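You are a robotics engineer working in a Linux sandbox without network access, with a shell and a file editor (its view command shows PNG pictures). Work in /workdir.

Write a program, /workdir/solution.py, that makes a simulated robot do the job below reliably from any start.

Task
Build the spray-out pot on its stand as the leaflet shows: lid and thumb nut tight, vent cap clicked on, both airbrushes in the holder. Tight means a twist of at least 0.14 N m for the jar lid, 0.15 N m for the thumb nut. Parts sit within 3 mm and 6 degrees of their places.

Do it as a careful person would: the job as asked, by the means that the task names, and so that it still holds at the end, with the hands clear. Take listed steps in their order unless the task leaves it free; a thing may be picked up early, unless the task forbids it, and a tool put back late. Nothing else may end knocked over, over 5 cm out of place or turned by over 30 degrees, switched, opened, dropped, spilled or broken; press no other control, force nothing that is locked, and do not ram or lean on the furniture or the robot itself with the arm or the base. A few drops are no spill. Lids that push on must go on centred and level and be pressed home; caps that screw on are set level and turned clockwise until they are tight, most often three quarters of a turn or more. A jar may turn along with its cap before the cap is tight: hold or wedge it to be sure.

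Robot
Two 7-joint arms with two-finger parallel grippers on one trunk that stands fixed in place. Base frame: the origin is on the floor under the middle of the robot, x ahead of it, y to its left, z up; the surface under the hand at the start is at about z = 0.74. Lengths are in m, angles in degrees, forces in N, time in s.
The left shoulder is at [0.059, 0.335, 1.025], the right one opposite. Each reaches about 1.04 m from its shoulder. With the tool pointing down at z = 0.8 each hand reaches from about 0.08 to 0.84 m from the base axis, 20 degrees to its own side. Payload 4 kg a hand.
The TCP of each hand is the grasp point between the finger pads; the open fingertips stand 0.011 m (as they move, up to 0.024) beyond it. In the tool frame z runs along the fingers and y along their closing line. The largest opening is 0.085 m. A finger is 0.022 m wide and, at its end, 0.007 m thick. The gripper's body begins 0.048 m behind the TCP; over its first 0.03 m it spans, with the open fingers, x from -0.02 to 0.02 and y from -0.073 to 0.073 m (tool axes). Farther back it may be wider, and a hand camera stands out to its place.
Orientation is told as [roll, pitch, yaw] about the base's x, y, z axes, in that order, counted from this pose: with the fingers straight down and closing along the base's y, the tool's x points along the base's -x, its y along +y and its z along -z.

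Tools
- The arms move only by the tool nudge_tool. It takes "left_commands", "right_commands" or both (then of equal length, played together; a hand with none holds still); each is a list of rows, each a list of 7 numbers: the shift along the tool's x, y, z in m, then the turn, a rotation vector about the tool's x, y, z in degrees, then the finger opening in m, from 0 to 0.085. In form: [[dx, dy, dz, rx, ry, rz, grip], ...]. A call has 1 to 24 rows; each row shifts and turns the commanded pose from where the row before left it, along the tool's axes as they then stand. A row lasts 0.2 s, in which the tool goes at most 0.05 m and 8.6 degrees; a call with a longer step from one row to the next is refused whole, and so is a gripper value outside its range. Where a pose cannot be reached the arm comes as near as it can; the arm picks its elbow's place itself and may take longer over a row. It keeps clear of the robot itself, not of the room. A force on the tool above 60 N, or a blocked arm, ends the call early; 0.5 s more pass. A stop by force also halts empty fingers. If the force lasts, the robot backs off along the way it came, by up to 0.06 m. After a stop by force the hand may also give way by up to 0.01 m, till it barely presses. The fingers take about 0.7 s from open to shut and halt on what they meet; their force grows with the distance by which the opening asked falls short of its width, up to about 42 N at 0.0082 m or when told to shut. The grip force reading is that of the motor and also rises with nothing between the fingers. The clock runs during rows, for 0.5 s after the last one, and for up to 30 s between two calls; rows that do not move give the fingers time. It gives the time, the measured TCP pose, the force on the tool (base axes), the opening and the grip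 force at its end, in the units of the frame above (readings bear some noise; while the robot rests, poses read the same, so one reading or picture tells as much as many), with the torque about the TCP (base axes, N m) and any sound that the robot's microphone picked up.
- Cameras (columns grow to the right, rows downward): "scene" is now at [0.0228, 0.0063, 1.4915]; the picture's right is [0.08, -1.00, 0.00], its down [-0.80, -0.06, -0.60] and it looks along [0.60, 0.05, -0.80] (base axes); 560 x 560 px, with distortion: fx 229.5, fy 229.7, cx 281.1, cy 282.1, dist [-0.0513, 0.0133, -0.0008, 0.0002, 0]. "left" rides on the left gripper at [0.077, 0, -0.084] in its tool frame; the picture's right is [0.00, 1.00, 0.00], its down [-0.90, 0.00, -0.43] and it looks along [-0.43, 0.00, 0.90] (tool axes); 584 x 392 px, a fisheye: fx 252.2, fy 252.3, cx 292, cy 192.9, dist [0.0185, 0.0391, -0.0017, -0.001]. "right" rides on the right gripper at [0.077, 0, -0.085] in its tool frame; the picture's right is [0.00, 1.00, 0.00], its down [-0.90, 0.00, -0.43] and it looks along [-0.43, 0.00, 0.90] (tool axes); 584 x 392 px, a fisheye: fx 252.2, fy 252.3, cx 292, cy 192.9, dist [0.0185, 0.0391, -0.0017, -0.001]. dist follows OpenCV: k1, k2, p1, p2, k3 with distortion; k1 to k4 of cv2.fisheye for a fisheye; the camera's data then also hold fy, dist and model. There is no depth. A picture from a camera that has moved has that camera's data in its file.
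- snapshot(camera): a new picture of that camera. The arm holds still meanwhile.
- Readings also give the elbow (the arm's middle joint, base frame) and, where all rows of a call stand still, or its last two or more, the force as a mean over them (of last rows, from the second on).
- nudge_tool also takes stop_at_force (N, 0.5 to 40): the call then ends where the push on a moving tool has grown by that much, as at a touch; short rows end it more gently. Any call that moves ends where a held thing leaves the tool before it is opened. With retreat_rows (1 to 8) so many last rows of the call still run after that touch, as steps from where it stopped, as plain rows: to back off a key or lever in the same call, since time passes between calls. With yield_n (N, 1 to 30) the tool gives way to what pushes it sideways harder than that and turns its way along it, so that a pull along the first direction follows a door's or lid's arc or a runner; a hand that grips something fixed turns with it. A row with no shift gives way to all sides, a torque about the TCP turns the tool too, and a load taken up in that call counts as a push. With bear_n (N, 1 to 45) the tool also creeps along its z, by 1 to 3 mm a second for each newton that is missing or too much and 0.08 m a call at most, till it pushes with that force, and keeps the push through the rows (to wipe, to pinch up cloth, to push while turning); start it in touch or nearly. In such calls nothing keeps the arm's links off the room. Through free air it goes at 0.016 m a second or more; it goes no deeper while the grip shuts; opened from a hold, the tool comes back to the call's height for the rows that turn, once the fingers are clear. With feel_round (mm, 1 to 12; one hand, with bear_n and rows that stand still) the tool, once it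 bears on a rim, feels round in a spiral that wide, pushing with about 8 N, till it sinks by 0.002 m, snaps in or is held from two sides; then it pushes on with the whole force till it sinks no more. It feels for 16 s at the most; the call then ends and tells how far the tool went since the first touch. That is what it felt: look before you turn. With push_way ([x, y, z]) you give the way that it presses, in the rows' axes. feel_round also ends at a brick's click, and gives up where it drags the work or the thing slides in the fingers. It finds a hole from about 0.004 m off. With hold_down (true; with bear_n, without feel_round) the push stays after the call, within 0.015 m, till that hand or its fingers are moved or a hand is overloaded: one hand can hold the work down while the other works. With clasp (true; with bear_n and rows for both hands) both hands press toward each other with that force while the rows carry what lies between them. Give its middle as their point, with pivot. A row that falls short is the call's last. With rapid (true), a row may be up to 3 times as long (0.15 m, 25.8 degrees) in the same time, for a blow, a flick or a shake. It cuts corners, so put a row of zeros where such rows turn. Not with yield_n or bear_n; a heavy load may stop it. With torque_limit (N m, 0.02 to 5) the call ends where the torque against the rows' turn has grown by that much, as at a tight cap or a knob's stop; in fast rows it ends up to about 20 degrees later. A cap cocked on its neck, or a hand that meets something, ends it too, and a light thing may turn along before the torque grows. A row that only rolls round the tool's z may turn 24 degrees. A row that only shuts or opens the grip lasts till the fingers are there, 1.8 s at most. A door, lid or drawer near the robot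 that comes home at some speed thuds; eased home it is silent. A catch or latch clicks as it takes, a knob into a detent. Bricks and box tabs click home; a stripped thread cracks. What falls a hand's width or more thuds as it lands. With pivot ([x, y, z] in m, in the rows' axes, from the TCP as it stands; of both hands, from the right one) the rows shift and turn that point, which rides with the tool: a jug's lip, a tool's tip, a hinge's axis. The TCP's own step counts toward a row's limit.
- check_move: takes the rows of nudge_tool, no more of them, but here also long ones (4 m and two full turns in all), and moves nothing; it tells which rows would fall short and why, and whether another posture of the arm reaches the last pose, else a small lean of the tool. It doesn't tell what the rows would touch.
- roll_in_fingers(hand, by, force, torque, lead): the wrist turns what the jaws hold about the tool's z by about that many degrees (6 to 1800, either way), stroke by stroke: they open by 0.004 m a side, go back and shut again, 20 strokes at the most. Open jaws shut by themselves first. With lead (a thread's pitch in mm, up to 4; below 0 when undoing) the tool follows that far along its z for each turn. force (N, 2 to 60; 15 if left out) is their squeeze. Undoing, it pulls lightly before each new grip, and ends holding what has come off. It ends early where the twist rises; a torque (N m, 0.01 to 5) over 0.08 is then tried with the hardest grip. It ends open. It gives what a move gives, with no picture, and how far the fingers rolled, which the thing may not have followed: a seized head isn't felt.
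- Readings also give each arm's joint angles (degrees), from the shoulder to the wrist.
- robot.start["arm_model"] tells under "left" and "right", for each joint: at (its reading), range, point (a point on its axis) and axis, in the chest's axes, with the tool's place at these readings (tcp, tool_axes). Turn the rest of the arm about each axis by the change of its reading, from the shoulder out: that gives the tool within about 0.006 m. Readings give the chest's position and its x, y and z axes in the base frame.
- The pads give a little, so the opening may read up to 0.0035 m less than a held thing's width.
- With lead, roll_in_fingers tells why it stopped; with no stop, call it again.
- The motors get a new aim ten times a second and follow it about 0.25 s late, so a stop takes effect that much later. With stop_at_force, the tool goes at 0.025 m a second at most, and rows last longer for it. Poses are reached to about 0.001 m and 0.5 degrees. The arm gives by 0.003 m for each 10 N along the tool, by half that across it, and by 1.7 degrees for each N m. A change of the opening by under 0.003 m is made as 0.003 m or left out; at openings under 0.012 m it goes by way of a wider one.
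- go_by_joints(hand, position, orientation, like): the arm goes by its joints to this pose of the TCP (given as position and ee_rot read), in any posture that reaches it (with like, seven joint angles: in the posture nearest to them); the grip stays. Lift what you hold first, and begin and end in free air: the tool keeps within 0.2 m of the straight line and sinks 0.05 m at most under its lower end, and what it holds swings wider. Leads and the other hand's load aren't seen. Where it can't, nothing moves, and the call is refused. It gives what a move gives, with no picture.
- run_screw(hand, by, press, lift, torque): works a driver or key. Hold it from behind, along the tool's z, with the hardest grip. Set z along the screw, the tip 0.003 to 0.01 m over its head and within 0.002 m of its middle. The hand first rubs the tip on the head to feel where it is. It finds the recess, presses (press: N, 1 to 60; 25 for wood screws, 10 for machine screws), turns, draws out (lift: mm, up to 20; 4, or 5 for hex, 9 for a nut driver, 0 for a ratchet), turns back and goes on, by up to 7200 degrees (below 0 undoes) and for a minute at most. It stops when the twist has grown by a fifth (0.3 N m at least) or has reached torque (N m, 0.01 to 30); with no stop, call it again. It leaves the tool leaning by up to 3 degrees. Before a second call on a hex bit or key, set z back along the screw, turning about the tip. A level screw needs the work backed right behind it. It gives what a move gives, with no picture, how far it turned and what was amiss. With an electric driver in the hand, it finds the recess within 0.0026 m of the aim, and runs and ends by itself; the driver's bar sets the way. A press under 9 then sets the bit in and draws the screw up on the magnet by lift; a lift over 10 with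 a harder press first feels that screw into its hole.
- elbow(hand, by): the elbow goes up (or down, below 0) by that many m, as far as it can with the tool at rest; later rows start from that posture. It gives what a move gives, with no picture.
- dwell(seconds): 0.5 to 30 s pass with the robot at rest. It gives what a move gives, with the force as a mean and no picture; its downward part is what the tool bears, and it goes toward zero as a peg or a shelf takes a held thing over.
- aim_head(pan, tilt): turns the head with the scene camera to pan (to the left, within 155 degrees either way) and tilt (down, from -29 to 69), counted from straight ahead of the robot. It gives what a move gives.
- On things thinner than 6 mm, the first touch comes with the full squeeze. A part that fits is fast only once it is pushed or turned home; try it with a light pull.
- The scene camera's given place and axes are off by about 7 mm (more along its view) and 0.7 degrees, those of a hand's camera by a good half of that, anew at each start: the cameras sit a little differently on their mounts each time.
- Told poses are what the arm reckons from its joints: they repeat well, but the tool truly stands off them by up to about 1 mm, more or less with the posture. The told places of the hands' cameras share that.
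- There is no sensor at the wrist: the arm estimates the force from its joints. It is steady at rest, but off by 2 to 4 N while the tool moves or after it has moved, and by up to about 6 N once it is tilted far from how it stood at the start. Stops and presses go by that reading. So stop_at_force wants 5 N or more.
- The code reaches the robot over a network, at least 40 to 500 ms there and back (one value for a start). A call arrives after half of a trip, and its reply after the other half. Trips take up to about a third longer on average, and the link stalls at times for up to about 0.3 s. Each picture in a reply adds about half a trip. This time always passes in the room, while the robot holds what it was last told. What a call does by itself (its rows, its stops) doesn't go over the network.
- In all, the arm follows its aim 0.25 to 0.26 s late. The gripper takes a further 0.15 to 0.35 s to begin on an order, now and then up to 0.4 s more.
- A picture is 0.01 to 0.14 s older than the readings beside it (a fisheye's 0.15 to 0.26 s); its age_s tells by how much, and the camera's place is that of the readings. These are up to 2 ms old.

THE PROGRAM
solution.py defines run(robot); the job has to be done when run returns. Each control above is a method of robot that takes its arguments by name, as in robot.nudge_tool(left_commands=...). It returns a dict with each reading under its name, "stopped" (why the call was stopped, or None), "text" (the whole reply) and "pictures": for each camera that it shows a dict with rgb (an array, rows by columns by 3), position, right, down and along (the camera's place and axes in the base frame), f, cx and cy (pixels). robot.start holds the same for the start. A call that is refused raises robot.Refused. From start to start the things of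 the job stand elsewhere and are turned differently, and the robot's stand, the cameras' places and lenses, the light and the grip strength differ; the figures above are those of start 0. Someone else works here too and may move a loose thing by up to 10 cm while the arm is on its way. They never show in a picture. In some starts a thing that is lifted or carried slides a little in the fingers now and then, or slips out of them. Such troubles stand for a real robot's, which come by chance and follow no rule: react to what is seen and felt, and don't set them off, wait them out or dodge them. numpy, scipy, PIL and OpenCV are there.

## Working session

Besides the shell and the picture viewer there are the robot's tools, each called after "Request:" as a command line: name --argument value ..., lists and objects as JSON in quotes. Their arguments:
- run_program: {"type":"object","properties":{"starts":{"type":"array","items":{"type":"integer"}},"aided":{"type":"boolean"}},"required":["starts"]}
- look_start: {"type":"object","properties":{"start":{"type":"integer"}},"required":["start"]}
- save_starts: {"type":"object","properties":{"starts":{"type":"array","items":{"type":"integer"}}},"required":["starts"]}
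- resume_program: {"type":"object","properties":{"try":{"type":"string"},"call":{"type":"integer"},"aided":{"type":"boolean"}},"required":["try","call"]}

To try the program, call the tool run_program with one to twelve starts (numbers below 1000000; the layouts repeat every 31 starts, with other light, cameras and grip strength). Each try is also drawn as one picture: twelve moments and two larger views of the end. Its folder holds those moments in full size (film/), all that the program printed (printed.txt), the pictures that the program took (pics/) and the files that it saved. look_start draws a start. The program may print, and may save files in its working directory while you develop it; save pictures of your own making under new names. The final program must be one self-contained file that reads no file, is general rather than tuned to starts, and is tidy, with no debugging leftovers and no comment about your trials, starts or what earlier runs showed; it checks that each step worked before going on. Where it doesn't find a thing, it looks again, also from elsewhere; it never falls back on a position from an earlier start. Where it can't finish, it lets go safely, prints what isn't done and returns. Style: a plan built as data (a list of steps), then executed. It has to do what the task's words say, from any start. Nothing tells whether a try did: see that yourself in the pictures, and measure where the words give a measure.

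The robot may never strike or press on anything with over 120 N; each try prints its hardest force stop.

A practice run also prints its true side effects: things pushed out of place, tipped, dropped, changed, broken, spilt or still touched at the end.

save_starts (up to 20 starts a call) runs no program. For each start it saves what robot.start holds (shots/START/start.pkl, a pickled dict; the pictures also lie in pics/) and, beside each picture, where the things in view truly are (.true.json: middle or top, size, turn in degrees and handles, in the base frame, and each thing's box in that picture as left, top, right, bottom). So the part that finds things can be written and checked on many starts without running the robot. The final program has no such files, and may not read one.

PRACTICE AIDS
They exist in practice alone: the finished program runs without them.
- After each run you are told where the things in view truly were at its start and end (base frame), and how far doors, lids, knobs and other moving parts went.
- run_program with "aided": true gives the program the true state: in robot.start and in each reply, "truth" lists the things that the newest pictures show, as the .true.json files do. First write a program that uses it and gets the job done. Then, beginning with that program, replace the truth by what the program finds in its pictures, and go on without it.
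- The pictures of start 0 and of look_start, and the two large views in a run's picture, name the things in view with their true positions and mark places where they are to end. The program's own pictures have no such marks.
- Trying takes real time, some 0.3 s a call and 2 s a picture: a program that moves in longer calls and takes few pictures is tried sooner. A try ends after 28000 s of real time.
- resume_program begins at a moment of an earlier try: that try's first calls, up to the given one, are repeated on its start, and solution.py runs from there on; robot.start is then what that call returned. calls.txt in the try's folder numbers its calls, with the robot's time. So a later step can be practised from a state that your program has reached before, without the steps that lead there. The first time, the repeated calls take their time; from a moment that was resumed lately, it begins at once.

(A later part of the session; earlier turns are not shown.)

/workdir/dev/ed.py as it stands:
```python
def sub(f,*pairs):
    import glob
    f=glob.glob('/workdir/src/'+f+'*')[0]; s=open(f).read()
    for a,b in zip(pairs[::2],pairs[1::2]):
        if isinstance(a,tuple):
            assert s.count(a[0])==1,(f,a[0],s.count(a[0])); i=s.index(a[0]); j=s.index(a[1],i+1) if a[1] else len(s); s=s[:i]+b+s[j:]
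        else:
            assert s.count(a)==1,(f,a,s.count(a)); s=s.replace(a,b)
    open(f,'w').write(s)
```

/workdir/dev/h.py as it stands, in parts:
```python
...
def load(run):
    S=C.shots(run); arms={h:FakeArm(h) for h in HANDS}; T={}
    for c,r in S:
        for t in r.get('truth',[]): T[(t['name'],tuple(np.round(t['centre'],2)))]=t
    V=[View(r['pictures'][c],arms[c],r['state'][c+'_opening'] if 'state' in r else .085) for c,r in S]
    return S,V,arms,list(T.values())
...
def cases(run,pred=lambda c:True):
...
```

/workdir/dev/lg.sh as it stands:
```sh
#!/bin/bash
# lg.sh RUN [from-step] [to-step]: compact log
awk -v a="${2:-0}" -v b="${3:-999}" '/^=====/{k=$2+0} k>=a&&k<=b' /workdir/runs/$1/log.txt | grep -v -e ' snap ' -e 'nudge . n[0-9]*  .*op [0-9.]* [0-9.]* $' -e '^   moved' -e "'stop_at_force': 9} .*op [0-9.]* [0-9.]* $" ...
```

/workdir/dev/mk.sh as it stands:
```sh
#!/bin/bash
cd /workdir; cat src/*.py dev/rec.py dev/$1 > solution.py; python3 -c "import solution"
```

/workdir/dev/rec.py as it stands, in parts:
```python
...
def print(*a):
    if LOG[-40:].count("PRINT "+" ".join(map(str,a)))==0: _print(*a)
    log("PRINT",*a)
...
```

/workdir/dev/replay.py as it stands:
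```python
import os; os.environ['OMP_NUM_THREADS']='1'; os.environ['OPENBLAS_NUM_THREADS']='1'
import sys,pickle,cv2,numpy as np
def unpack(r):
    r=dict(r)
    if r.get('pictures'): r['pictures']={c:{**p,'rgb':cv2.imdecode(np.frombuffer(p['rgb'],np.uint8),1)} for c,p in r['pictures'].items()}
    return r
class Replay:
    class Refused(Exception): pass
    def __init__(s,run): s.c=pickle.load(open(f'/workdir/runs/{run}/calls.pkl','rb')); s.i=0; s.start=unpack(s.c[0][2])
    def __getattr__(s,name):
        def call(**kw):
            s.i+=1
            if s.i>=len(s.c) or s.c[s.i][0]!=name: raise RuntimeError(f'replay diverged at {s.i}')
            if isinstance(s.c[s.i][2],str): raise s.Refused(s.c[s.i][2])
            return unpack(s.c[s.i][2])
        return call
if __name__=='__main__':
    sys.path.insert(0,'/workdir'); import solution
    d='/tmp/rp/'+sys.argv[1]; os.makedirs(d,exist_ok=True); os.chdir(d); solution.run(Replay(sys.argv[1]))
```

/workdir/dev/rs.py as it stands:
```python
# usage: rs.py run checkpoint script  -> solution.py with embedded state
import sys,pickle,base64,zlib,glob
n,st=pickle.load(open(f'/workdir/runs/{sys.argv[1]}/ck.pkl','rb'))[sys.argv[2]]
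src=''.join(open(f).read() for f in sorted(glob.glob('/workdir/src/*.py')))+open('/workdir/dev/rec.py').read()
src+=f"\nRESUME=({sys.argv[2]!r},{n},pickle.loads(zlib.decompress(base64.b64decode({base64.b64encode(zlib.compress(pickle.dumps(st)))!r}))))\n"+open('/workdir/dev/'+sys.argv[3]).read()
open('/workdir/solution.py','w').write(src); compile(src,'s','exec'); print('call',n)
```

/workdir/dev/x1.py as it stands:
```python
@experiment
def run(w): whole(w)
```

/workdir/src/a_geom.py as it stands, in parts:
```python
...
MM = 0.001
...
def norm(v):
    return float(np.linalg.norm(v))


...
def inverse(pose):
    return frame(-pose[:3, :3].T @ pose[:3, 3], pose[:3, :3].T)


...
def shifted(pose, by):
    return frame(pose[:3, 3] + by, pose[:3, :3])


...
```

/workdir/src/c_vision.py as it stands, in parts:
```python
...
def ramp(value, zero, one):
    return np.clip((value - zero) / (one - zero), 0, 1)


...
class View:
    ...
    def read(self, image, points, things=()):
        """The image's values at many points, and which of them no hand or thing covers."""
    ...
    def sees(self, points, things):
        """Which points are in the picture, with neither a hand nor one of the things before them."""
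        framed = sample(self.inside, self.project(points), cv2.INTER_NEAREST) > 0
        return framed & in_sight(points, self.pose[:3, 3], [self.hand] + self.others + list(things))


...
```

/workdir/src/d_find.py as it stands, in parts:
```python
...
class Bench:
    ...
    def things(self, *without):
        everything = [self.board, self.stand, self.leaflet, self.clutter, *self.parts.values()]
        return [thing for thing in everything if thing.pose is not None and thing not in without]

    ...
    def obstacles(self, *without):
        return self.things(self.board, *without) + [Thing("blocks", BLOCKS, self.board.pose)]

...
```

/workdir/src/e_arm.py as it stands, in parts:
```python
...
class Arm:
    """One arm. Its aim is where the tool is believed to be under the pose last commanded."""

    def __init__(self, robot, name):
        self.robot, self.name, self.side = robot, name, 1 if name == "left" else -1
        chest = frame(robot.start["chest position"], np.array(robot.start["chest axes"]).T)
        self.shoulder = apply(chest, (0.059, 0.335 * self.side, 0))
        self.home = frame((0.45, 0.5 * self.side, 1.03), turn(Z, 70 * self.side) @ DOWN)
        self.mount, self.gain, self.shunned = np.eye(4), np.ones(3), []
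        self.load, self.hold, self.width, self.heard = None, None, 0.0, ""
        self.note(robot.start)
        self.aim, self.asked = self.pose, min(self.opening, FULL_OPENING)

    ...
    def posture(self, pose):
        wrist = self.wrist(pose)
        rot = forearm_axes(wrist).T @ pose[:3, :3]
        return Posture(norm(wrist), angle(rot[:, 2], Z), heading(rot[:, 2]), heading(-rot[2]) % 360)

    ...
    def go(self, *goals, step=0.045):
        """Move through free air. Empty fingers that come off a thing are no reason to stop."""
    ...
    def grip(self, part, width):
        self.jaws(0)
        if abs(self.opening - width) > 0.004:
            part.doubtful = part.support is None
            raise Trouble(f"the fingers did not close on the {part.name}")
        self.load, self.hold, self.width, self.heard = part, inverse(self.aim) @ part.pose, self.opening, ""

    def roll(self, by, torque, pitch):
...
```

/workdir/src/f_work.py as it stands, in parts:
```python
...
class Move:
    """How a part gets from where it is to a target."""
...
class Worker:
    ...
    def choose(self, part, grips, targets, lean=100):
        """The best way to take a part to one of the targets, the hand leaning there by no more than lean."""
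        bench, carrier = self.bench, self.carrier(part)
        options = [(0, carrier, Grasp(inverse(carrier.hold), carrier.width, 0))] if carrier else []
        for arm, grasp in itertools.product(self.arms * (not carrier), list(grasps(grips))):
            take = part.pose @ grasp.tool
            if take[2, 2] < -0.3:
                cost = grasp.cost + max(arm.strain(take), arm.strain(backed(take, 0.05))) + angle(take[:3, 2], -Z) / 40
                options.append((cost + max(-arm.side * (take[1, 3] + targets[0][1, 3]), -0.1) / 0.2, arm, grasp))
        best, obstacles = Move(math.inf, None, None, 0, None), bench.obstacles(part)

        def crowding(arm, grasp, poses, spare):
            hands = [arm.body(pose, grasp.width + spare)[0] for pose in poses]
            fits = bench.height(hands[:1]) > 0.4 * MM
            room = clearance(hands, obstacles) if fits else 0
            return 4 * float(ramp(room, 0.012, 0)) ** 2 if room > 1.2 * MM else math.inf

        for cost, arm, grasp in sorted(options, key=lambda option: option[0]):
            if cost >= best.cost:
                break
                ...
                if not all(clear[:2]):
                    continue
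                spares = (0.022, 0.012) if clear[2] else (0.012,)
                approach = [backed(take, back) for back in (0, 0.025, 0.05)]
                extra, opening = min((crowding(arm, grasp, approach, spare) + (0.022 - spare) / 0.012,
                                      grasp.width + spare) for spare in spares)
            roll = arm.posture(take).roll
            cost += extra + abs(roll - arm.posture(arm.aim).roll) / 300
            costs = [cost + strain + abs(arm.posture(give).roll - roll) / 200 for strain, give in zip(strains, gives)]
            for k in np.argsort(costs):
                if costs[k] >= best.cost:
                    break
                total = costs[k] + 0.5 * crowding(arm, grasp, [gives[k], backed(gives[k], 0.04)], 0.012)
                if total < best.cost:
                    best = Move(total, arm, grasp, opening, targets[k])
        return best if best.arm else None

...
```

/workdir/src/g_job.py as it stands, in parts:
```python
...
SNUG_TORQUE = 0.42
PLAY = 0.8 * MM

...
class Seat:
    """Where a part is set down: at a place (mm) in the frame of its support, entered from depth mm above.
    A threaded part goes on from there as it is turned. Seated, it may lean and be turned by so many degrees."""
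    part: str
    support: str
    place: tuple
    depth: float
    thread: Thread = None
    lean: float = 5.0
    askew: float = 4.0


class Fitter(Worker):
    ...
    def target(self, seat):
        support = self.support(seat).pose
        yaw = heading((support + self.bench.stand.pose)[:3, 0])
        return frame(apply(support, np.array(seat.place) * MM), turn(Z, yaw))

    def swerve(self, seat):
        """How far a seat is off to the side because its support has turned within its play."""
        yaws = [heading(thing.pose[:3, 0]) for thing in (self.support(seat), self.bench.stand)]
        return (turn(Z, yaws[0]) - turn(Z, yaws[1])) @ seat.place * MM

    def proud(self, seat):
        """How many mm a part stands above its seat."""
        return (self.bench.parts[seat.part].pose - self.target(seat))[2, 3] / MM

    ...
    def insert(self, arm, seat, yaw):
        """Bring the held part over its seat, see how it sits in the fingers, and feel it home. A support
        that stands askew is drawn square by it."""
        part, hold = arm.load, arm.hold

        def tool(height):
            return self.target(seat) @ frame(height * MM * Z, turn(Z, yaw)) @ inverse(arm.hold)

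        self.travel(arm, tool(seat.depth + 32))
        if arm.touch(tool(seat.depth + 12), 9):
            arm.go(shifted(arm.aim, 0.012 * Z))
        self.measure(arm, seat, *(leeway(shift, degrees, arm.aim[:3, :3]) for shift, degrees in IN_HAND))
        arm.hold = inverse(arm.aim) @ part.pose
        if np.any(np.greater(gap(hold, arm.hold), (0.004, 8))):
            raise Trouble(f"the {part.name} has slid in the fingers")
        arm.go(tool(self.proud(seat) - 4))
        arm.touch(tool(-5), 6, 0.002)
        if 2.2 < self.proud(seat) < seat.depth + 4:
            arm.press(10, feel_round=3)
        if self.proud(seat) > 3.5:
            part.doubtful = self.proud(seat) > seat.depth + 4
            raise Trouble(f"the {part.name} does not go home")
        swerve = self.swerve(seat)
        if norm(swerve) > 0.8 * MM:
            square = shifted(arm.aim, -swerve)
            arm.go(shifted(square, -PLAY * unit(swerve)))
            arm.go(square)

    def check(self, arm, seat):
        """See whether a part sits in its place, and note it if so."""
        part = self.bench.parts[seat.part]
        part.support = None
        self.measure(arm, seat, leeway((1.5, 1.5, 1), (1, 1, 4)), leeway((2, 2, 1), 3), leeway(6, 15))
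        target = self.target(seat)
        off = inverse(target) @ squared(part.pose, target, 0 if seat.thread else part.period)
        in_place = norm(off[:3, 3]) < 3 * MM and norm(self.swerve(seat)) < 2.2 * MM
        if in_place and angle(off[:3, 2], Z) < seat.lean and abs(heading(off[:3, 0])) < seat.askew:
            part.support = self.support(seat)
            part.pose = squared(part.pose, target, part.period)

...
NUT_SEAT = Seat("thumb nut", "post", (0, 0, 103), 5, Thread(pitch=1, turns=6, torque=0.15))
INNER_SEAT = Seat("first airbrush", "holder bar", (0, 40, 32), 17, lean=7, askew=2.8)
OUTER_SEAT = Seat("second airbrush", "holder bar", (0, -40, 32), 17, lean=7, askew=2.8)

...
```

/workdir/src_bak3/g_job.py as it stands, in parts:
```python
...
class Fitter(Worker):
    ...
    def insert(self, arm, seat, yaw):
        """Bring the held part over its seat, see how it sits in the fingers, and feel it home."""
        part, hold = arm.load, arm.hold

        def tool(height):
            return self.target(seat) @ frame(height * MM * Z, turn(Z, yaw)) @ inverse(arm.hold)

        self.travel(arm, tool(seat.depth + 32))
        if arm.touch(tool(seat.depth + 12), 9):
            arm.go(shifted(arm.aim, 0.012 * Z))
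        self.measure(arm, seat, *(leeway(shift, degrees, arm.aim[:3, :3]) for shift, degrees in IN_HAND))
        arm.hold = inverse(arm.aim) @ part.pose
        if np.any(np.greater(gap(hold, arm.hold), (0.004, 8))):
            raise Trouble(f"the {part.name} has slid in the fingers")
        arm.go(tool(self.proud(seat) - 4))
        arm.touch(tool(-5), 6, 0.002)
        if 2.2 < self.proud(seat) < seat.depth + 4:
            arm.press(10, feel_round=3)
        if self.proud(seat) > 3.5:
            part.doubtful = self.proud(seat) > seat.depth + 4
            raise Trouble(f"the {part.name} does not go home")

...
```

```bash
cd /workdir && python3 - <<'E'
exec(open('/workdir/dev/ed.py').read())
sub('g','part.doubtful = self.proud(seat) > seat.depth + 4','part.doubtful, arm.balked = arm.balked, True')
sub('e','''        self.load, self.hold, self.width, self.heard = None, None, 0.0, ""
''','''        self.load, self.hold, self.width = None, None, 0.0
        self.heard, self.balked = "", False
''','''        self.load, self.hold, self.width, self.heard = part, inverse(self.aim) @ part.pose, self.opening, ""
''','''        self.load, self.hold, self.width = part, inverse(self.aim) @ part.pose, self.opening
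        self.heard, self.balked = "", False
''','''    """One arm. Its aim is where the tool is believed to be under the pose last commanded."""''','''    """One arm. Its aim is where the tool is believed to be under the pose last commanded. Since its last
    grasp it has heard some sounds, and its load may have balked at going home."""''')
E
cd dev; python3 - <<'E'
from h import *
import collections
R=collections.defaultdict(list)
for d in sorted(glob.glob('/workdir/runs/03[89]_*')):
    for c,b,p,V in cases(os.path.basename(d),lambda c:'priors' in c and len(c['priors'])==3 and abs(np.linalg.det(c['priors'][0][:3,:3])**(-1/6)/MM-0.3**(1/3))<.01):
        R[p.name].append((abs(V[0].tool[1,1]),V[1].sees(p.skin,b.things(p)).mean()))
for n,r in R.items():
    r=np.array(r); print(n,*[f'|y|<{hi}: n{m.sum()} seen {r[m,1].mean() if m.any() else 0:.2f} poor {(r[m,1]<.25).sum()};' for lo,hi in((0,.4),(.4,.75),(.75,1.01)) for m in[(r[:,0]>=lo)&(r[:,0]<hi)]])
E
```

```text
jar |y|<0.4: n0 seen 0.00 poor 0; |y|<0.75: n12 seen 0.60 poor 0; |y|<1.01: n13 seen 0.56 poor 0;
splash guard |y|<0.4: n5 seen 0.78 poor 0; |y|<0.75: n14 seen 0.51 poor 3; |y|<1.01: n5 seen 0.70 poor 0;
lid |y|<0.4: n8 seen 0.90 poor 0; |y|<0.75: n4 seen 0.82 poor 0; |y|<1.01: n13 seen 0.66 poor 0;
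filter |y|<0.4: n1 seen 0.88 poor 0; |y|<0.75: n8 seen 0.47 poor 2; |y|<1.01: n21 seen 0.30 poor 6;
vent cap |y|<0.4: n0 seen 0.00 poor 0; |y|<0.75: n0 seen 0.00 poor 0; |y|<1.01: n25 seen 0.51 poor 0;
post |y|<0.4: n12 seen 0.74 poor 0; |y|<0.75: n0 seen 0.00 poor 0; |y|<1.01: n12 seen 0.31 poor 0;
holder bar |y|<0.4: n25 seen 0.78 poor 0; |y|<0.75: n0 seen 0.00 poor 0; |y|<1.01: n0 seen 0.00 poor 0;
thumb nut |y|<0.4: n10 seen 0.80 poor 0; |y|<0.75: n14 seen 0.79 poor 0; |y|<1.01: n0 seen 0.00 poor 0;
first airbrush |y|<0.4: n22 seen 0.93 poor 0; |y|<0.75: n0 seen 0.00 poor 0; |y|<1.01: n12 seen 0.63 poor 0;
second airbrush |y|<0.4: n38 seen 0.87 poor 3; |y|<0.75: n2 seen 0.95 poor 0; |y|<1.01: n5 seen 0.65 poor 0;
```

```bash
cd /workdir && python3 - <<'E'
exec(open('/workdir/dev/ed.py').read())
sub('f','''            costs = [cost + strain + abs(arm.posture(give).roll - roll) / 200 for strain, give in zip(strains, gives)]
''','''            costs = [cost + strain + abs(arm.posture(give).roll - roll) / 200 + hiding * abs(give[1, 1])
                     for strain, give in zip(strains, gives)]
''','''        best, obstacles = Move(math.inf, None, None, 0, None), bench.obstacles(part)
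''','''        best, obstacles = Move(math.inf, None, None, 0, None), bench.obstacles(part)
        hiding = 0.8 * float(ramp(part.shape.radius, 0.04, 0.02))
''','''        """The best way to take a part to one of the targets, the hand leaning there by no more than lean."""
''','''        """The best way to take a part to one of the targets, the hand leaning there by no more than lean.
        A small part is best held so that no finger hides it from the other hand's side."""
''')
E
cd dev; time python3 sim.py 0 31 0.15 0.2 | tail -8 | cut -c1-220
```

```text
9 ok 545 {elbow: 1} {j6: 20.72, elb: 1.02, arms: 0.2} [1x the right hand has no clear way] 20s
ok 31/31 calls 568 {'drop': 16, 'elbow': 217, 'slide': 36, 'aside': 8} cpu 21
real	5m37.519s
user	11m3.195s
sys	0m0.461s
```

```bash
cd /workdir && python3 dev/rs.py 039_start23145 14 x1.py
```

```text
call 512
```

Request:
resume_program --try "039_start23145" --call 512

```text
start 23145: the program ran to its end; ended at 1160 s after 126 calls; force stops 0; side effects: none; picture: runs/040_start23145/film.png
truly, at the start (base frame, m): jar middle [0.701, 0.251, 0.78], turned 18.0 degrees; splash guard middle [0.434, 0.225, 0.759], turned -86.0 degrees; vent filter middle [0.531, 0.097, 0.754], turned -76.0 degrees; square post middle [0.708, -0.3, 0.8], turned -90.0 degrees; holder bar middle [0.707, -0.049, 0.754], turned 131.0 degrees; red-handled airbrush middle [0.441, -0.179, 0.749], turned 39.0 degrees; red-handled airbrush middle [0.514, -0.391, 0.749], turned 143.0 degrees; jar lid middle [0.593, 0.22, 0.763], turned 156.0 degrees; vent cap middle [0.683, -0.159, 0.756], turned 89.0 degrees; thumb nut middle [0.703, -0.263, 0.753], turned 172.0 degrees; pot stand middle [0.563, -0.05,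 0.765], turned -90.0 degrees; pad box middle [0.523, 0.455, 0.754], turned -2.0 degrees; pot board middle [0.608, -0.05, 0.751], turned -90.0 degrees; pot leaflet middle [0.879, 0.058, 0.873], turned -89.0 degrees; polish tin middle [0.513, 0.535, 0.753], turned -90.0 degrees
truly, at the end (base frame, m): jar middle [0.564, 0.012, 0.792], turned -72.0 degrees; square post middle [0.563, -0.108, 0.812], turned -91.0 degrees; holder bar middle [0.563, -0.108, 0.851], turned 93.0 degrees; red-handled airbrush middle [0.566, -0.068, 0.874], turned -87.0 degrees; red-handled airbrush middle [0.57, -0.148, 0.875], turned -90.0 degrees; jar lid middle [0.562, 0.012, 0.833], turned -90.0 degrees; vent cap middle [0.564, 0.012, 0.853], turned 104.0 degrees; thumb nut middle [0.563, -0.108, 0.862], turned -167.0 degrees; ink middle [0.488, -0.545, 0.777], turned -90.0 degrees; polish tin middle [0.513, 0.535, 0.753], turned -90.0 degrees; thinner middle [0.493, -0.615, 0.777], turned -90.0 degrees; pad box middle [0.523, 0.455, 0.754], turned -2.0 degrees; fixative middle [0.558, -0.58, 0.777], turned -90.0 degrees; lacquer bottle middle [0.548, 0.615, 0.777], turned -90.0 degrees; touch-up bottle middle [0.543, 0.685, 0.777], turned -90.0 degrees; brown carton right top flap middle [0.445, 0.675, 0.744], turned to -0.0 degrees (shut 90.0, open 0.0)
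truly, parts that move: brown carton right top flap turns from 90 (shut) to 0 (open) degrees: -0 at the start, -0 to -0 on the way, -0 at the end; brown carton right wall turns from 90 (shut) to 0 (open) degrees: 2 at the start, 2 to 2 on the way, 2 at the end
done
```

```bash
cd /workdir && W=160 bash dev/lg.sh 040_start23145 | grep -v "None\|elbow" | head -30; cat src/*.py > solution.py
```

```text
===== 14 512 t 0
SHOWS ['check'] first airbrush True [0.71, 0.66] [557.4 -68.7 875.1] tilt 3.3 yaw 2.4 
   JUMP first airbrush [-0.8 -0.3  1. ] [ 1.9 -2.5 -1.1] 1.2s
CHECK first airbrush False [-1.2 -0.1 -0.3]
CHOOSE first airbrush right cost 1.0 open 0.045 take-tilt 12 give-tilt 9 tool [-34.6   0.   42.9]
SHOWS ['pick'] first airbrush True [0.72] [557.3 -68.7 875.1] tilt 3.2 yaw 2.3 
SHOWS ['insert'] first airbrush True [0.68, 0.64] [558.4 -69.1 904.2] tilt 0.2 yaw 2.2 
  #539 t1036.9 nudge r n15 {'stop_at_force': 6} [0.5257, -0.0718, 0.9183] [9.3, 0.2, -87.8] F [-0.3, 1.3, 1.1] op 0.0224 44.5 stopped in row 15 (right hand): TO
INSERTED first airbrush proud -0.2
SHOWS ['check'] first airbrush True [0.71, 0.68] [560.  -68.8 875.3] tilt 3.0 yaw 2.7 
   JUMP first airbrush [-2.9  1.3 -0.1] [ 1.7 -2.5  0.5] 1.2s
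CHECK first airbrush False [-0.4  0.3 -0.4]
SHOWS ['check'] first airbrush True [0.72, 0.68] [560.2 -68.8 875.2] tilt 3.2 yaw 2.8 
CHECK first airbrush False [-0.3 -0.1 -0.5]
CHOOSE first airbrush right cost 1.0 open 0.045 take-tilt 12 give-tilt 9 tool [-34.6   0.   42.9]
SHOWS ['pick'] first airbrush True [0.73] [560.2 -69.  875.2] tilt 3.1 yaw 2.7 
SHOWS ['insert'] first airbrush True [0.68, 0.64] [560.3 -68.2 904.5] tilt 0.2 yaw 1.5 
  #574 t1083.0 nudge r n15 {'stop_at_force': 6} [0.5248, -0.0726, 0.9195] [8.9, -0.1, -87.8] F [-0.5, 0.6, 2.0] op 0.0224 44.2 stopped in row 15 (right hand): T
INSERTED first airbrush proud -0.0
SHOWS ['check'] first airbrush True [0.72, 0.68] [558.4 -68.  875.2] tilt 3.8 yaw 2.5 
   JUMP first airbrush [-3.8  2.9 -0.4] [-0.2 -3.7  0.5] 1.2s
CHECK first airbrush False [-1.2  0.9 -0.6]
SHOWS ['check'] first airbrush True [0.71, 0.67] [558.5 -68.3 875.1] tilt 4.0 yaw 2.8 
CHECK first airbrush False [-1.2  0.3 -0.7]
CHOOSE first airbrush right cost 1.0 open 0.045 take-tilt 13 give-tilt 9 tool [-34.6   0.   42.9]
SHOWS ['pick'] first airbrush True [0.68] [558.8 -68.5 875. ] tilt 3.9 yaw 3.0 
SHOWS ['insert'] first airbrush True [0.68, 0.61] [559.2 -67.8 905. ] tilt 0.2 yaw 1.8 
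  #609 t1128.0 nudge r n15 {'stop_at_force': 6} [0.5254, -0.072, 0.9173] [9.5, 0.1, -87.9] F [-0.2, 0.2, 1.2] op 0.0224 43.3 stopped in row 15 (right hand): TOU
INSERTED first airbrush proud -0.9
SHOWS ['check'] first airbrush True [0.7, 0.66] [560.2 -69.2 874.9] tilt 2.6 yaw 2.9 
```

```bash
cd /workdir; grep -E "#(539|54[0-3]|574|57[5-8]|609|61[0-3]) " runs/040_start23145/log.txt | cut -c1-150; python3 - <<'E'
import pickle,math
for c in pickle.load(open('/workdir/runs/040_start23145/cases.pkl','rb')):
    P=c['poses']['holder bar']; S=c['poses']['stand']
    if 'priors' in c: print(c['n'],round(math.degrees(math.atan2(P[1,0],P[0,0])-math.atan2(S[1,0],S[0,0])),1),(P[:2,3]*1000).round(1),end='; ')
E
```

```text
  #539 t1036.9 nudge r n15 {'stop_at_force': 6} [0.5257, -0.0718, 0.9183] [9.3, 0.2, -87.8] F [-0.3, 1.3, 1.1] T [0.14, -0.09, 0.07] op 0.0224 44.5 st
  #540 t1037.7 nudge r n1  [0.5287, -0.0719, 0.9188] [8.9, 0.2, -87.8] F [-1.4, 1.8, 1.4] T [0.07, 0.05, -0.02] op 0.0224 43.9 
  #541 t1038.4 nudge r n1  [0.5285, -0.0716, 0.9186] [9.1, 0.2, -87.8] F [-0.9, 1.6, 1.3] T [0.05, 0.06, 0.05] op 0.0224 43.9 
  #542 t1039.6 nudge r n1  [0.5284, -0.0727, 0.9174] [9.1, 0.2, -87.7] F [-0.4, 1.3, -0.3] T [-0.38, -0.18, -0.11] op 0.0347 0.1 
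  #543 t1040.8 nudge r n3  [0.5236, -0.0728, 0.9444] [9.2, 0.2, -87.8] F [0.9, 0.4, -0.8] T [-0.09, 0.16, 0.0] op 0.0347 0.0 
  #574 t1083.0 nudge r n15 {'stop_at_force': 6} [0.5248, -0.0726, 0.9195] [8.9, -0.1, -87.8] F [-0.5, 0.6, 2.0] T [0.14, 0.03, 0.09] op 0.0224 44.2 st
  #575 t1083.8 nudge r n1  [0.528, -0.0724, 0.9197] [8.7, 0.0, -87.7] F [-3.3, 1.3, 1.5] T [0.05, 0.07, -0.06] op 0.0224 44.2 
  #576 t1084.5 nudge r n1  [0.5277, -0.0729, 0.9197] [8.9, 0.2, -87.7] F [-2.4, 1.4, 1.2] T [0.24, 0.08, 0.05] op 0.0224 43.7 
  #577 t1085.7 nudge r n1  [0.5283, -0.0728, 0.9194] [8.8, -0.4, -88.2] F [-0.3, 0.5, 0.1] T [0.14, -0.02, -0.05] op 0.0347 0.1 
  #578 t1086.9 nudge r n3  [0.5241, -0.0727, 0.9463] [8.8, -0.3, -88.2] F [0.0, -1.1, -0.4] T [-0.1, 0.15, -0.11] op 0.0347 0.2 
  #609 t1128.0 nudge r n15 {'stop_at_force': 6} [0.5254, -0.072, 0.9173] [9.5, 0.1, -87.9] F [-0.2, 0.2, 1.2] T [0.12, -0.08, 0.08] op 0.0224 43.3 sto
  #610 t1128.8 nudge r n1  [0.5281, -0.0721, 0.9177] [9.4, -0.3, -87.8] F [-2.0, 0.9, 1.1] T [0.08, -0.05, -0.03] op 0.0224 43.8 
  #611 t1129.5 nudge r n1  [0.5283, -0.0723, 0.9176] [9.4, -0.2, -87.8] F [-2.1, 1.6, 1.1] T [-0.03, -0.09, -0.05] op 0.0224 43.6 
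  #612 t1130.7 nudge r n1  [0.5284, -0.0735, 0.9172] [9.5, -0.2, -87.8] F [-0.1, 0.0, -0.2] T [0.0, -0.02, 0.12] op 0.0347 0.0 
  #613 t1131.9 nudge r n3  [0.5236, -0.073, 0.9446] [9.5, -0.2, -87.8] F [-0.9, 0.7, -0.2] T [-0.09, -0.17, -0.07] op 0.0347 0.0 
519 5.1 [ 562.2 -108.4]; 537 4.3 [ 563.  -110.7]; 547 3.2 [ 562.7 -108.7]; 554 3.3 [ 563.1 -108.4]; 572 4.5 [ 562.8 -110.6]; 582 3.9 [ 562.6 -108.4]; 589 3.9 [ 562.9 -108.2]; 607 4.4 [ 562.8 -110.5]; 617 3.2 [ 562.8 -108.7]; 624 3.1 [ 563.2 -108.3]; 632 2.8 [ 563.4 -108.1]; 
```

```bash
cd /workdir && python3 - <<'E'
exec(open('/workdir/dev/ed.py').read())
sub('g','PLAY = 0.8 * MM','PLAY = 2.8 * MM','if norm(swerve) > 0.8 * MM:','if norm(swerve) > 1 * MM:','norm(self.swerve(seat)) < 2.2 * MM','norm(self.swerve(seat)) < 2.5 * MM')
E
python3 dev/rs.py 039_start23145 14 x1.py; cat > dev/yaw.py <<'E'
import pickle,glob,math,sys
for f in sorted(glob.glob(f'/workdir/runs/{sys.argv[1]}_*/cases.pkl')):
    out=[]
    for c in pickle.load(open(f,'rb')):
        P=c['poses'].get('holder bar')
        if P is not None and P[2,3]>.83 and 'priors' in c and 'airbrush' in c['part']: out.append(f"{c['part'][0]}{(math.degrees(math.atan2(P[1,0],P[0,0]))+90)%180-90:.1f}")
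    print(f.split('/')[-2][9:],*out)
E
```

```text
call 512
```

Request:
resume_program --try "039_start23145" --call 512

```text
start 23145: the program ran to its end; ended at 1060 s after 49 calls; force stops 0; side effects: none; picture: runs/041_start23145/film.png
truly, at the start (base frame, m): jar middle [0.701, 0.251, 0.78], turned 18.0 degrees; splash guard middle [0.434, 0.225, 0.759], turned -86.0 degrees; vent filter middle [0.531, 0.097, 0.754], turned -76.0 degrees; square post middle [0.708, -0.3, 0.8], turned -90.0 degrees; holder bar middle [0.707, -0.049, 0.754], turned 131.0 degrees; red-handled airbrush middle [0.441, -0.179, 0.749], turned 39.0 degrees; red-handled airbrush middle [0.514, -0.391, 0.749], turned 143.0 degrees; jar lid middle [0.593, 0.22, 0.763], turned 156.0 degrees; vent cap middle [0.683, -0.159, 0.756], turned 89.0 degrees; thumb nut middle [0.703, -0.263, 0.753], turned 172.0 degrees; pot stand middle [0.563, -0.05, 0.765], turned -90.0 degrees; pad box middle [0.523, 0.455, 0.754], turned -2.0 degrees; pot board middle [0.608, -0.05, 0.751], turned -90.0 degrees; pot leaflet middle [0.879, 0.058, 0.873], turned -89.0 degrees; polish tin middle [0.513, 0.535, 0.753], turned -90.0 degrees
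truly, at the end (base frame, m): jar middle [0.564, 0.012, 0.792], turned -72.0 degrees; square post middle [0.563, -0.108, 0.812], turned -91.0 degrees; holder bar middle [0.563, -0.108, 0.851], turned 93.0 degrees; red-handled airbrush middle [0.567, -0.068, 0.874], turned -86.0 degrees; red-handled airbrush middle [0.57, -0.148, 0.875], turned -90.0 degrees; jar lid middle [0.562, 0.012, 0.833], turned -90.0 degrees; vent cap middle [0.564, 0.012, 0.853], turned 104.0 degrees; thumb nut middle [0.563, -0.108, 0.862], turned -167.0 degrees; ink middle [0.488, -0.545, 0.777], turned -90.0 degrees; thinner middle [0.493, -0.615, 0.777], turned -90.0 degrees; polish tin middle [0.513, 0.535, 0.753], turned -90.0 degrees; pad box middle [0.523, 0.455, 0.754], turned -2.0 degrees; fixative middle [0.558, -0.58, 0.777], turned -90.0 degrees; lacquer bottle middle [0.548, 0.615, 0.777], turned -90.0 degrees; touch-up bottle middle [0.543, 0.685, 0.777], turned -90.0 degrees; brown carton right top flap middle [0.445, 0.675, 0.744], turned to -0.0 degrees (shut 90.0, open 0.0)
truly, parts that move: brown carton back top flap turns from 90 (shut) to 0 (open) degrees: 0 at the start, 0 to 0 on the way, 0 at the end; brown carton back wall turns from 90 (shut) to 0 (open) degrees: 178 at the start, 178 to 178 on the way, 178 at the end; brown carton right top flap turns from 90 (shut) to 0 (open) degrees: -0 at the start, -0 to -0 on the way, -0 at the end
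done
```

```bash
cd /workdir && python3 dev/yaw.py 041; grep -E "CHECK|check" runs/041*/log.txt | cut -c1-130; cat src/*.py > solution.py
```

```text
23145 f5.3 f4.3 f3.1 s3.0
SHOWS ['check'] first airbrush True [0.71, 0.65] [557.3 -68.9 875.1] tilt 3.2 yaw 2.6 
CHECK first airbrush False [-1.   0.  -0.2]
SHOWS ['check'] first airbrush True [0.73, 0.67] [560.8 -68.6 875. ] tilt 1.0 yaw 3.6 
CHECK first airbrush True [ 0.4  0.6 -0.6]
SHOWS ['check'] second airbrush True [0.73, 0.72] [ 564.  -149.4  875.1] tilt 3.9 yaw -0.5 
CHECK second airbrush True [-0.9 -0.7  0. ]
```

```bash
cd /workdir && grep -E "#(539|54[0-2]) " runs/041_start23145/log.txt | cut -c1-130; python3 - <<'E'
import pickle,glob,numpy as np
w=lambda d,p=360:(d+p/2)%p-p/2
for f in sorted(glob.glob('/workdir/runs/02[59]_*/calls.pkl')):
    C=pickle.load(open(f,'rb')); ck=pickle.load(open(f.replace('calls','ck'),'rb')); out=[]; n0=None
    if '12' not in ck: continue
    for n,(name,kw,r) in enumerate(C):
        if name=='snapshot' and not isinstance(r,str) and n>=ck['12'][0]-4:
            T={t['name']:t['yaw'] for t in r.get('truth',[]) if 'yaw' in t}
            if all(k in T for k in('thumb nut','holder bar','square post')):
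                p=T['square post']; nut=T['thumb nut']-p; n0=nut if n0 is None else n0
                s=f"{w(p,90):.0f}/{w(T['holder bar']-p,90):.0f}/{w(nut-n0,90):.0f}"
                if not out or out[-1]!=s: out.append(s)
    print(f.split('/')[-2],*out)
E
```

```text
  #539 t1035.0 nudge r n16 {'stop_at_force': 6} [0.5261, -0.0726, 0.9175] [8.9, 0.2, -87.3] F [-0.6, -0.4, -0.6] T [0.0, -0.02, 0.
  #540 t1035.8 nudge r n1  [0.5295, -0.0717, 0.9177] [8.4, 0.1, -87.2] F [-4.2, 1.5, 0.4] T [-0.11, 0.04, -0.07] op 0.022 43.6 
  #541 t1036.5 nudge r n1  [0.5287, -0.0718, 0.9174] [8.7, 0.2, -87.2] F [-2.5, 2.3, 0.6] T [-0.04, -0.02, 0.0] op 0.022 43.7 
  #542 t1037.6 nudge r n1  [0.5296, -0.0729, 0.9163] [8.6, -0.3, -87.2] F [0.3, 0.5, -2.2] T [-0.06, 0.01, 0.01] op 0.0339 0.1 
025_start0 -2/2/0 0/2/0
025_start12 -2/-1/0
025_start13 -3/-1/0 0/-1/0 1/-2/-1 0/-1/0
025_start22 -2/-2/0 0/-2/1 0/-1/1
025_start3 -2/0/0 0/-1/-1 0/0/0 0/-1/-1
025_start4 -3/-1/0 0/-1/-1
025_start5 -2/2/0 -1/3/0 0/2/-1 1/2/-1 0/2/-1 0/2/0
025_start7 0/-1/0 0/0/0 0/-1/0 0/0/0
025_start8 -2/-2/0 0/-2/0 0/-1/1 0/-2/0 0/-1/0
025_start9 -3/0/0 0/0/-1 -1/0/-1 0/0/-1
029_start11 -1/1/0 0/2/1 1/1/0
029_start18 -1/-1/0 0/-1/0
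029_start19 -1/0/0 0/-1/-1 0/-1/0
029_start21 -3/-1/0 0/-1/-1 -1/-1/0 0/-1/-1 0/-1/0
029_start23 -1/-3/0 0/-2/0 0/-3/0 0/-2/0 0/-3/0
029_start24 -2/-1/0 -2/0/0 -1/-1/0 2/-1/0 0/-1/0 1/-1/0
029_start25 -3/-1/0 0/-2/-1 -1/-1/0 0/-2/-1 1/-2/-1
029_start26 -2/0/0 0/-1/0 0/-1/-1
029_start27 0/1/0 0/1/-1 1/1/-1
029_start28 -2/-3/0
029_start29 -1/-1/0 0/-2/0 0/-1/0
029_start30 -1/-2/0 0/-1/1 1/-2/0
```

```bash
cd /workdir && python3 - <<'E'
exec(open('/workdir/dev/ed.py').read())
sub('g',('    def swerve(self, seat):','    def proud(self, seat):'),'',
('        swerve = self.swerve(seat)\n','\n    def check(self, arm, seat):'),'''        if seat.setback:
            arm.go(shifted(arm.aim, seat.setback * MM * self.target(seat)[:3, 0]))
''','''"""Bring the held part over its seat, see how it sits in the fingers, and feel it home. A support
        that stands askew is drawn square by it."""''','''"""Bring the held part over its seat, see how it sits in the fingers, and feel it home."""''',
'''        in_place = norm(off[:3, 3]) < 3 * MM and norm(self.swerve(seat)) < 2.5 * MM
        if in_place and''','''        if norm(off[:3, 3]) < 3 * MM and''','PLAY = 2.8 * MM\n','',
'''    askew: float = 4.0
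''','''    askew: float = 4.0
    setback: float = 0.0
''','''be turned by so many degrees."""''','''be turned by so many degrees.
    A nose-heavy part is set back by some mm against the wall of its hole, which keeps it level."""''',
'(0, 40, 32), 17, lean=7, askew=2.8)','(0, 40, 32), 17, lean=7, askew=2.8, setback=1.5)','(0, -40, 32), 17, lean=7, askew=2.8)','(0, -40, 32), 17, lean=7, askew=2.8, setback=1.5)')
E
sed -n '/def insert/,/def check_anew/p' src/g_job.py; bash dev/mk.sh x1.py; python3 -c "
print([31*(1200+29*i)+k for i,k in enumerate((0,1,2,3,5,6,30,19,21,7,12,16))])"
```

```text
    def insert(self, arm, seat, yaw):
        """Bring the held part over its seat, see how it sits in the fingers, and feel it home."""
        part, hold = arm.load, arm.hold

        def tool(height):
            return self.target(seat) @ frame(height * MM * Z, turn(Z, yaw)) @ inverse(arm.hold)

        self.travel(arm, tool(seat.depth + 32))
        if arm.touch(tool(seat.depth + 12), 9):
            arm.go(shifted(arm.aim, 0.012 * Z))
        self.measure(arm, seat, *(leeway(shift, degrees, arm.aim[:3, :3]) for shift, degrees in IN_HAND))
        arm.hold = inverse(arm.aim) @ part.pose
        if np.any(np.greater(gap(hold, arm.hold), (0.004, 8))):
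            raise Trouble(f"the {part.name} has slid in the fingers")
        arm.go(tool(self.proud(seat) - 4))
        arm.touch(tool(-5), 6, 0.002)
        if 2.2 < self.proud(seat) < seat.depth + 4:
            arm.press(10, feel_round=3)
        if self.proud(seat) > 3.5:
            part.doubtful, arm.balked = arm.balked, True
            raise Trouble(f"the {part.name} does not go home")
        if seat.setback:
            arm.go(shifted(arm.aim, seat.setback * MM * self.target(seat)[:3, 0]))

    def check(self, arm, seat):
        """See whether a part sits in its place, and note it if so."""
        part = self.bench.parts[seat.part]
        part.support = None
        self.measure(arm, seat, leeway((1.5, 1.5, 1), (1, 1, 4)), leeway((2, 2, 1), 3), leeway(6, 15))
        target = self.target(seat)
        off = inverse(target) @ squared(part.pose, target, 0 if seat.thread else part.period)
        if norm(off[:3, 3]) < 3 * MM and angle(off[:3, 2], Z) < seat.lean and abs(heading(off[:3, 0])) < seat.askew:
            part.support = self.support(seat)
            part.pose = squared(part.pose, target, part.period)

    def check_anew(self, seat):
[37200, 38100, 39000, 39900, 40801, 41701, 42624, 43512, 44413, 45298, 46202, 47105]
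```

```bash
cd /workdir && ls && wc -l src/*.py && awk 'length>120' src/*.py | head && cat dev/mk.sh && cat dev/x1.py
```

```text
dev
pics
runs
shots
solution.py
src
src_bak1
src_bak2
src_bak3
start0
summ.py
  212 src/a_geom.py
  227 src/b_parts.py
  249 src/c_vision.py
  262 src/d_find.py
  277 src/e_arm.py
  418 src/f_work.py
  337 src/g_job.py
 1982 total
#!/bin/bash
cd /workdir; cat src/*.py dev/rec.py dev/$1 > solution.py; python3 -c "import solution"
@experiment
def run(w): whole(w)
```

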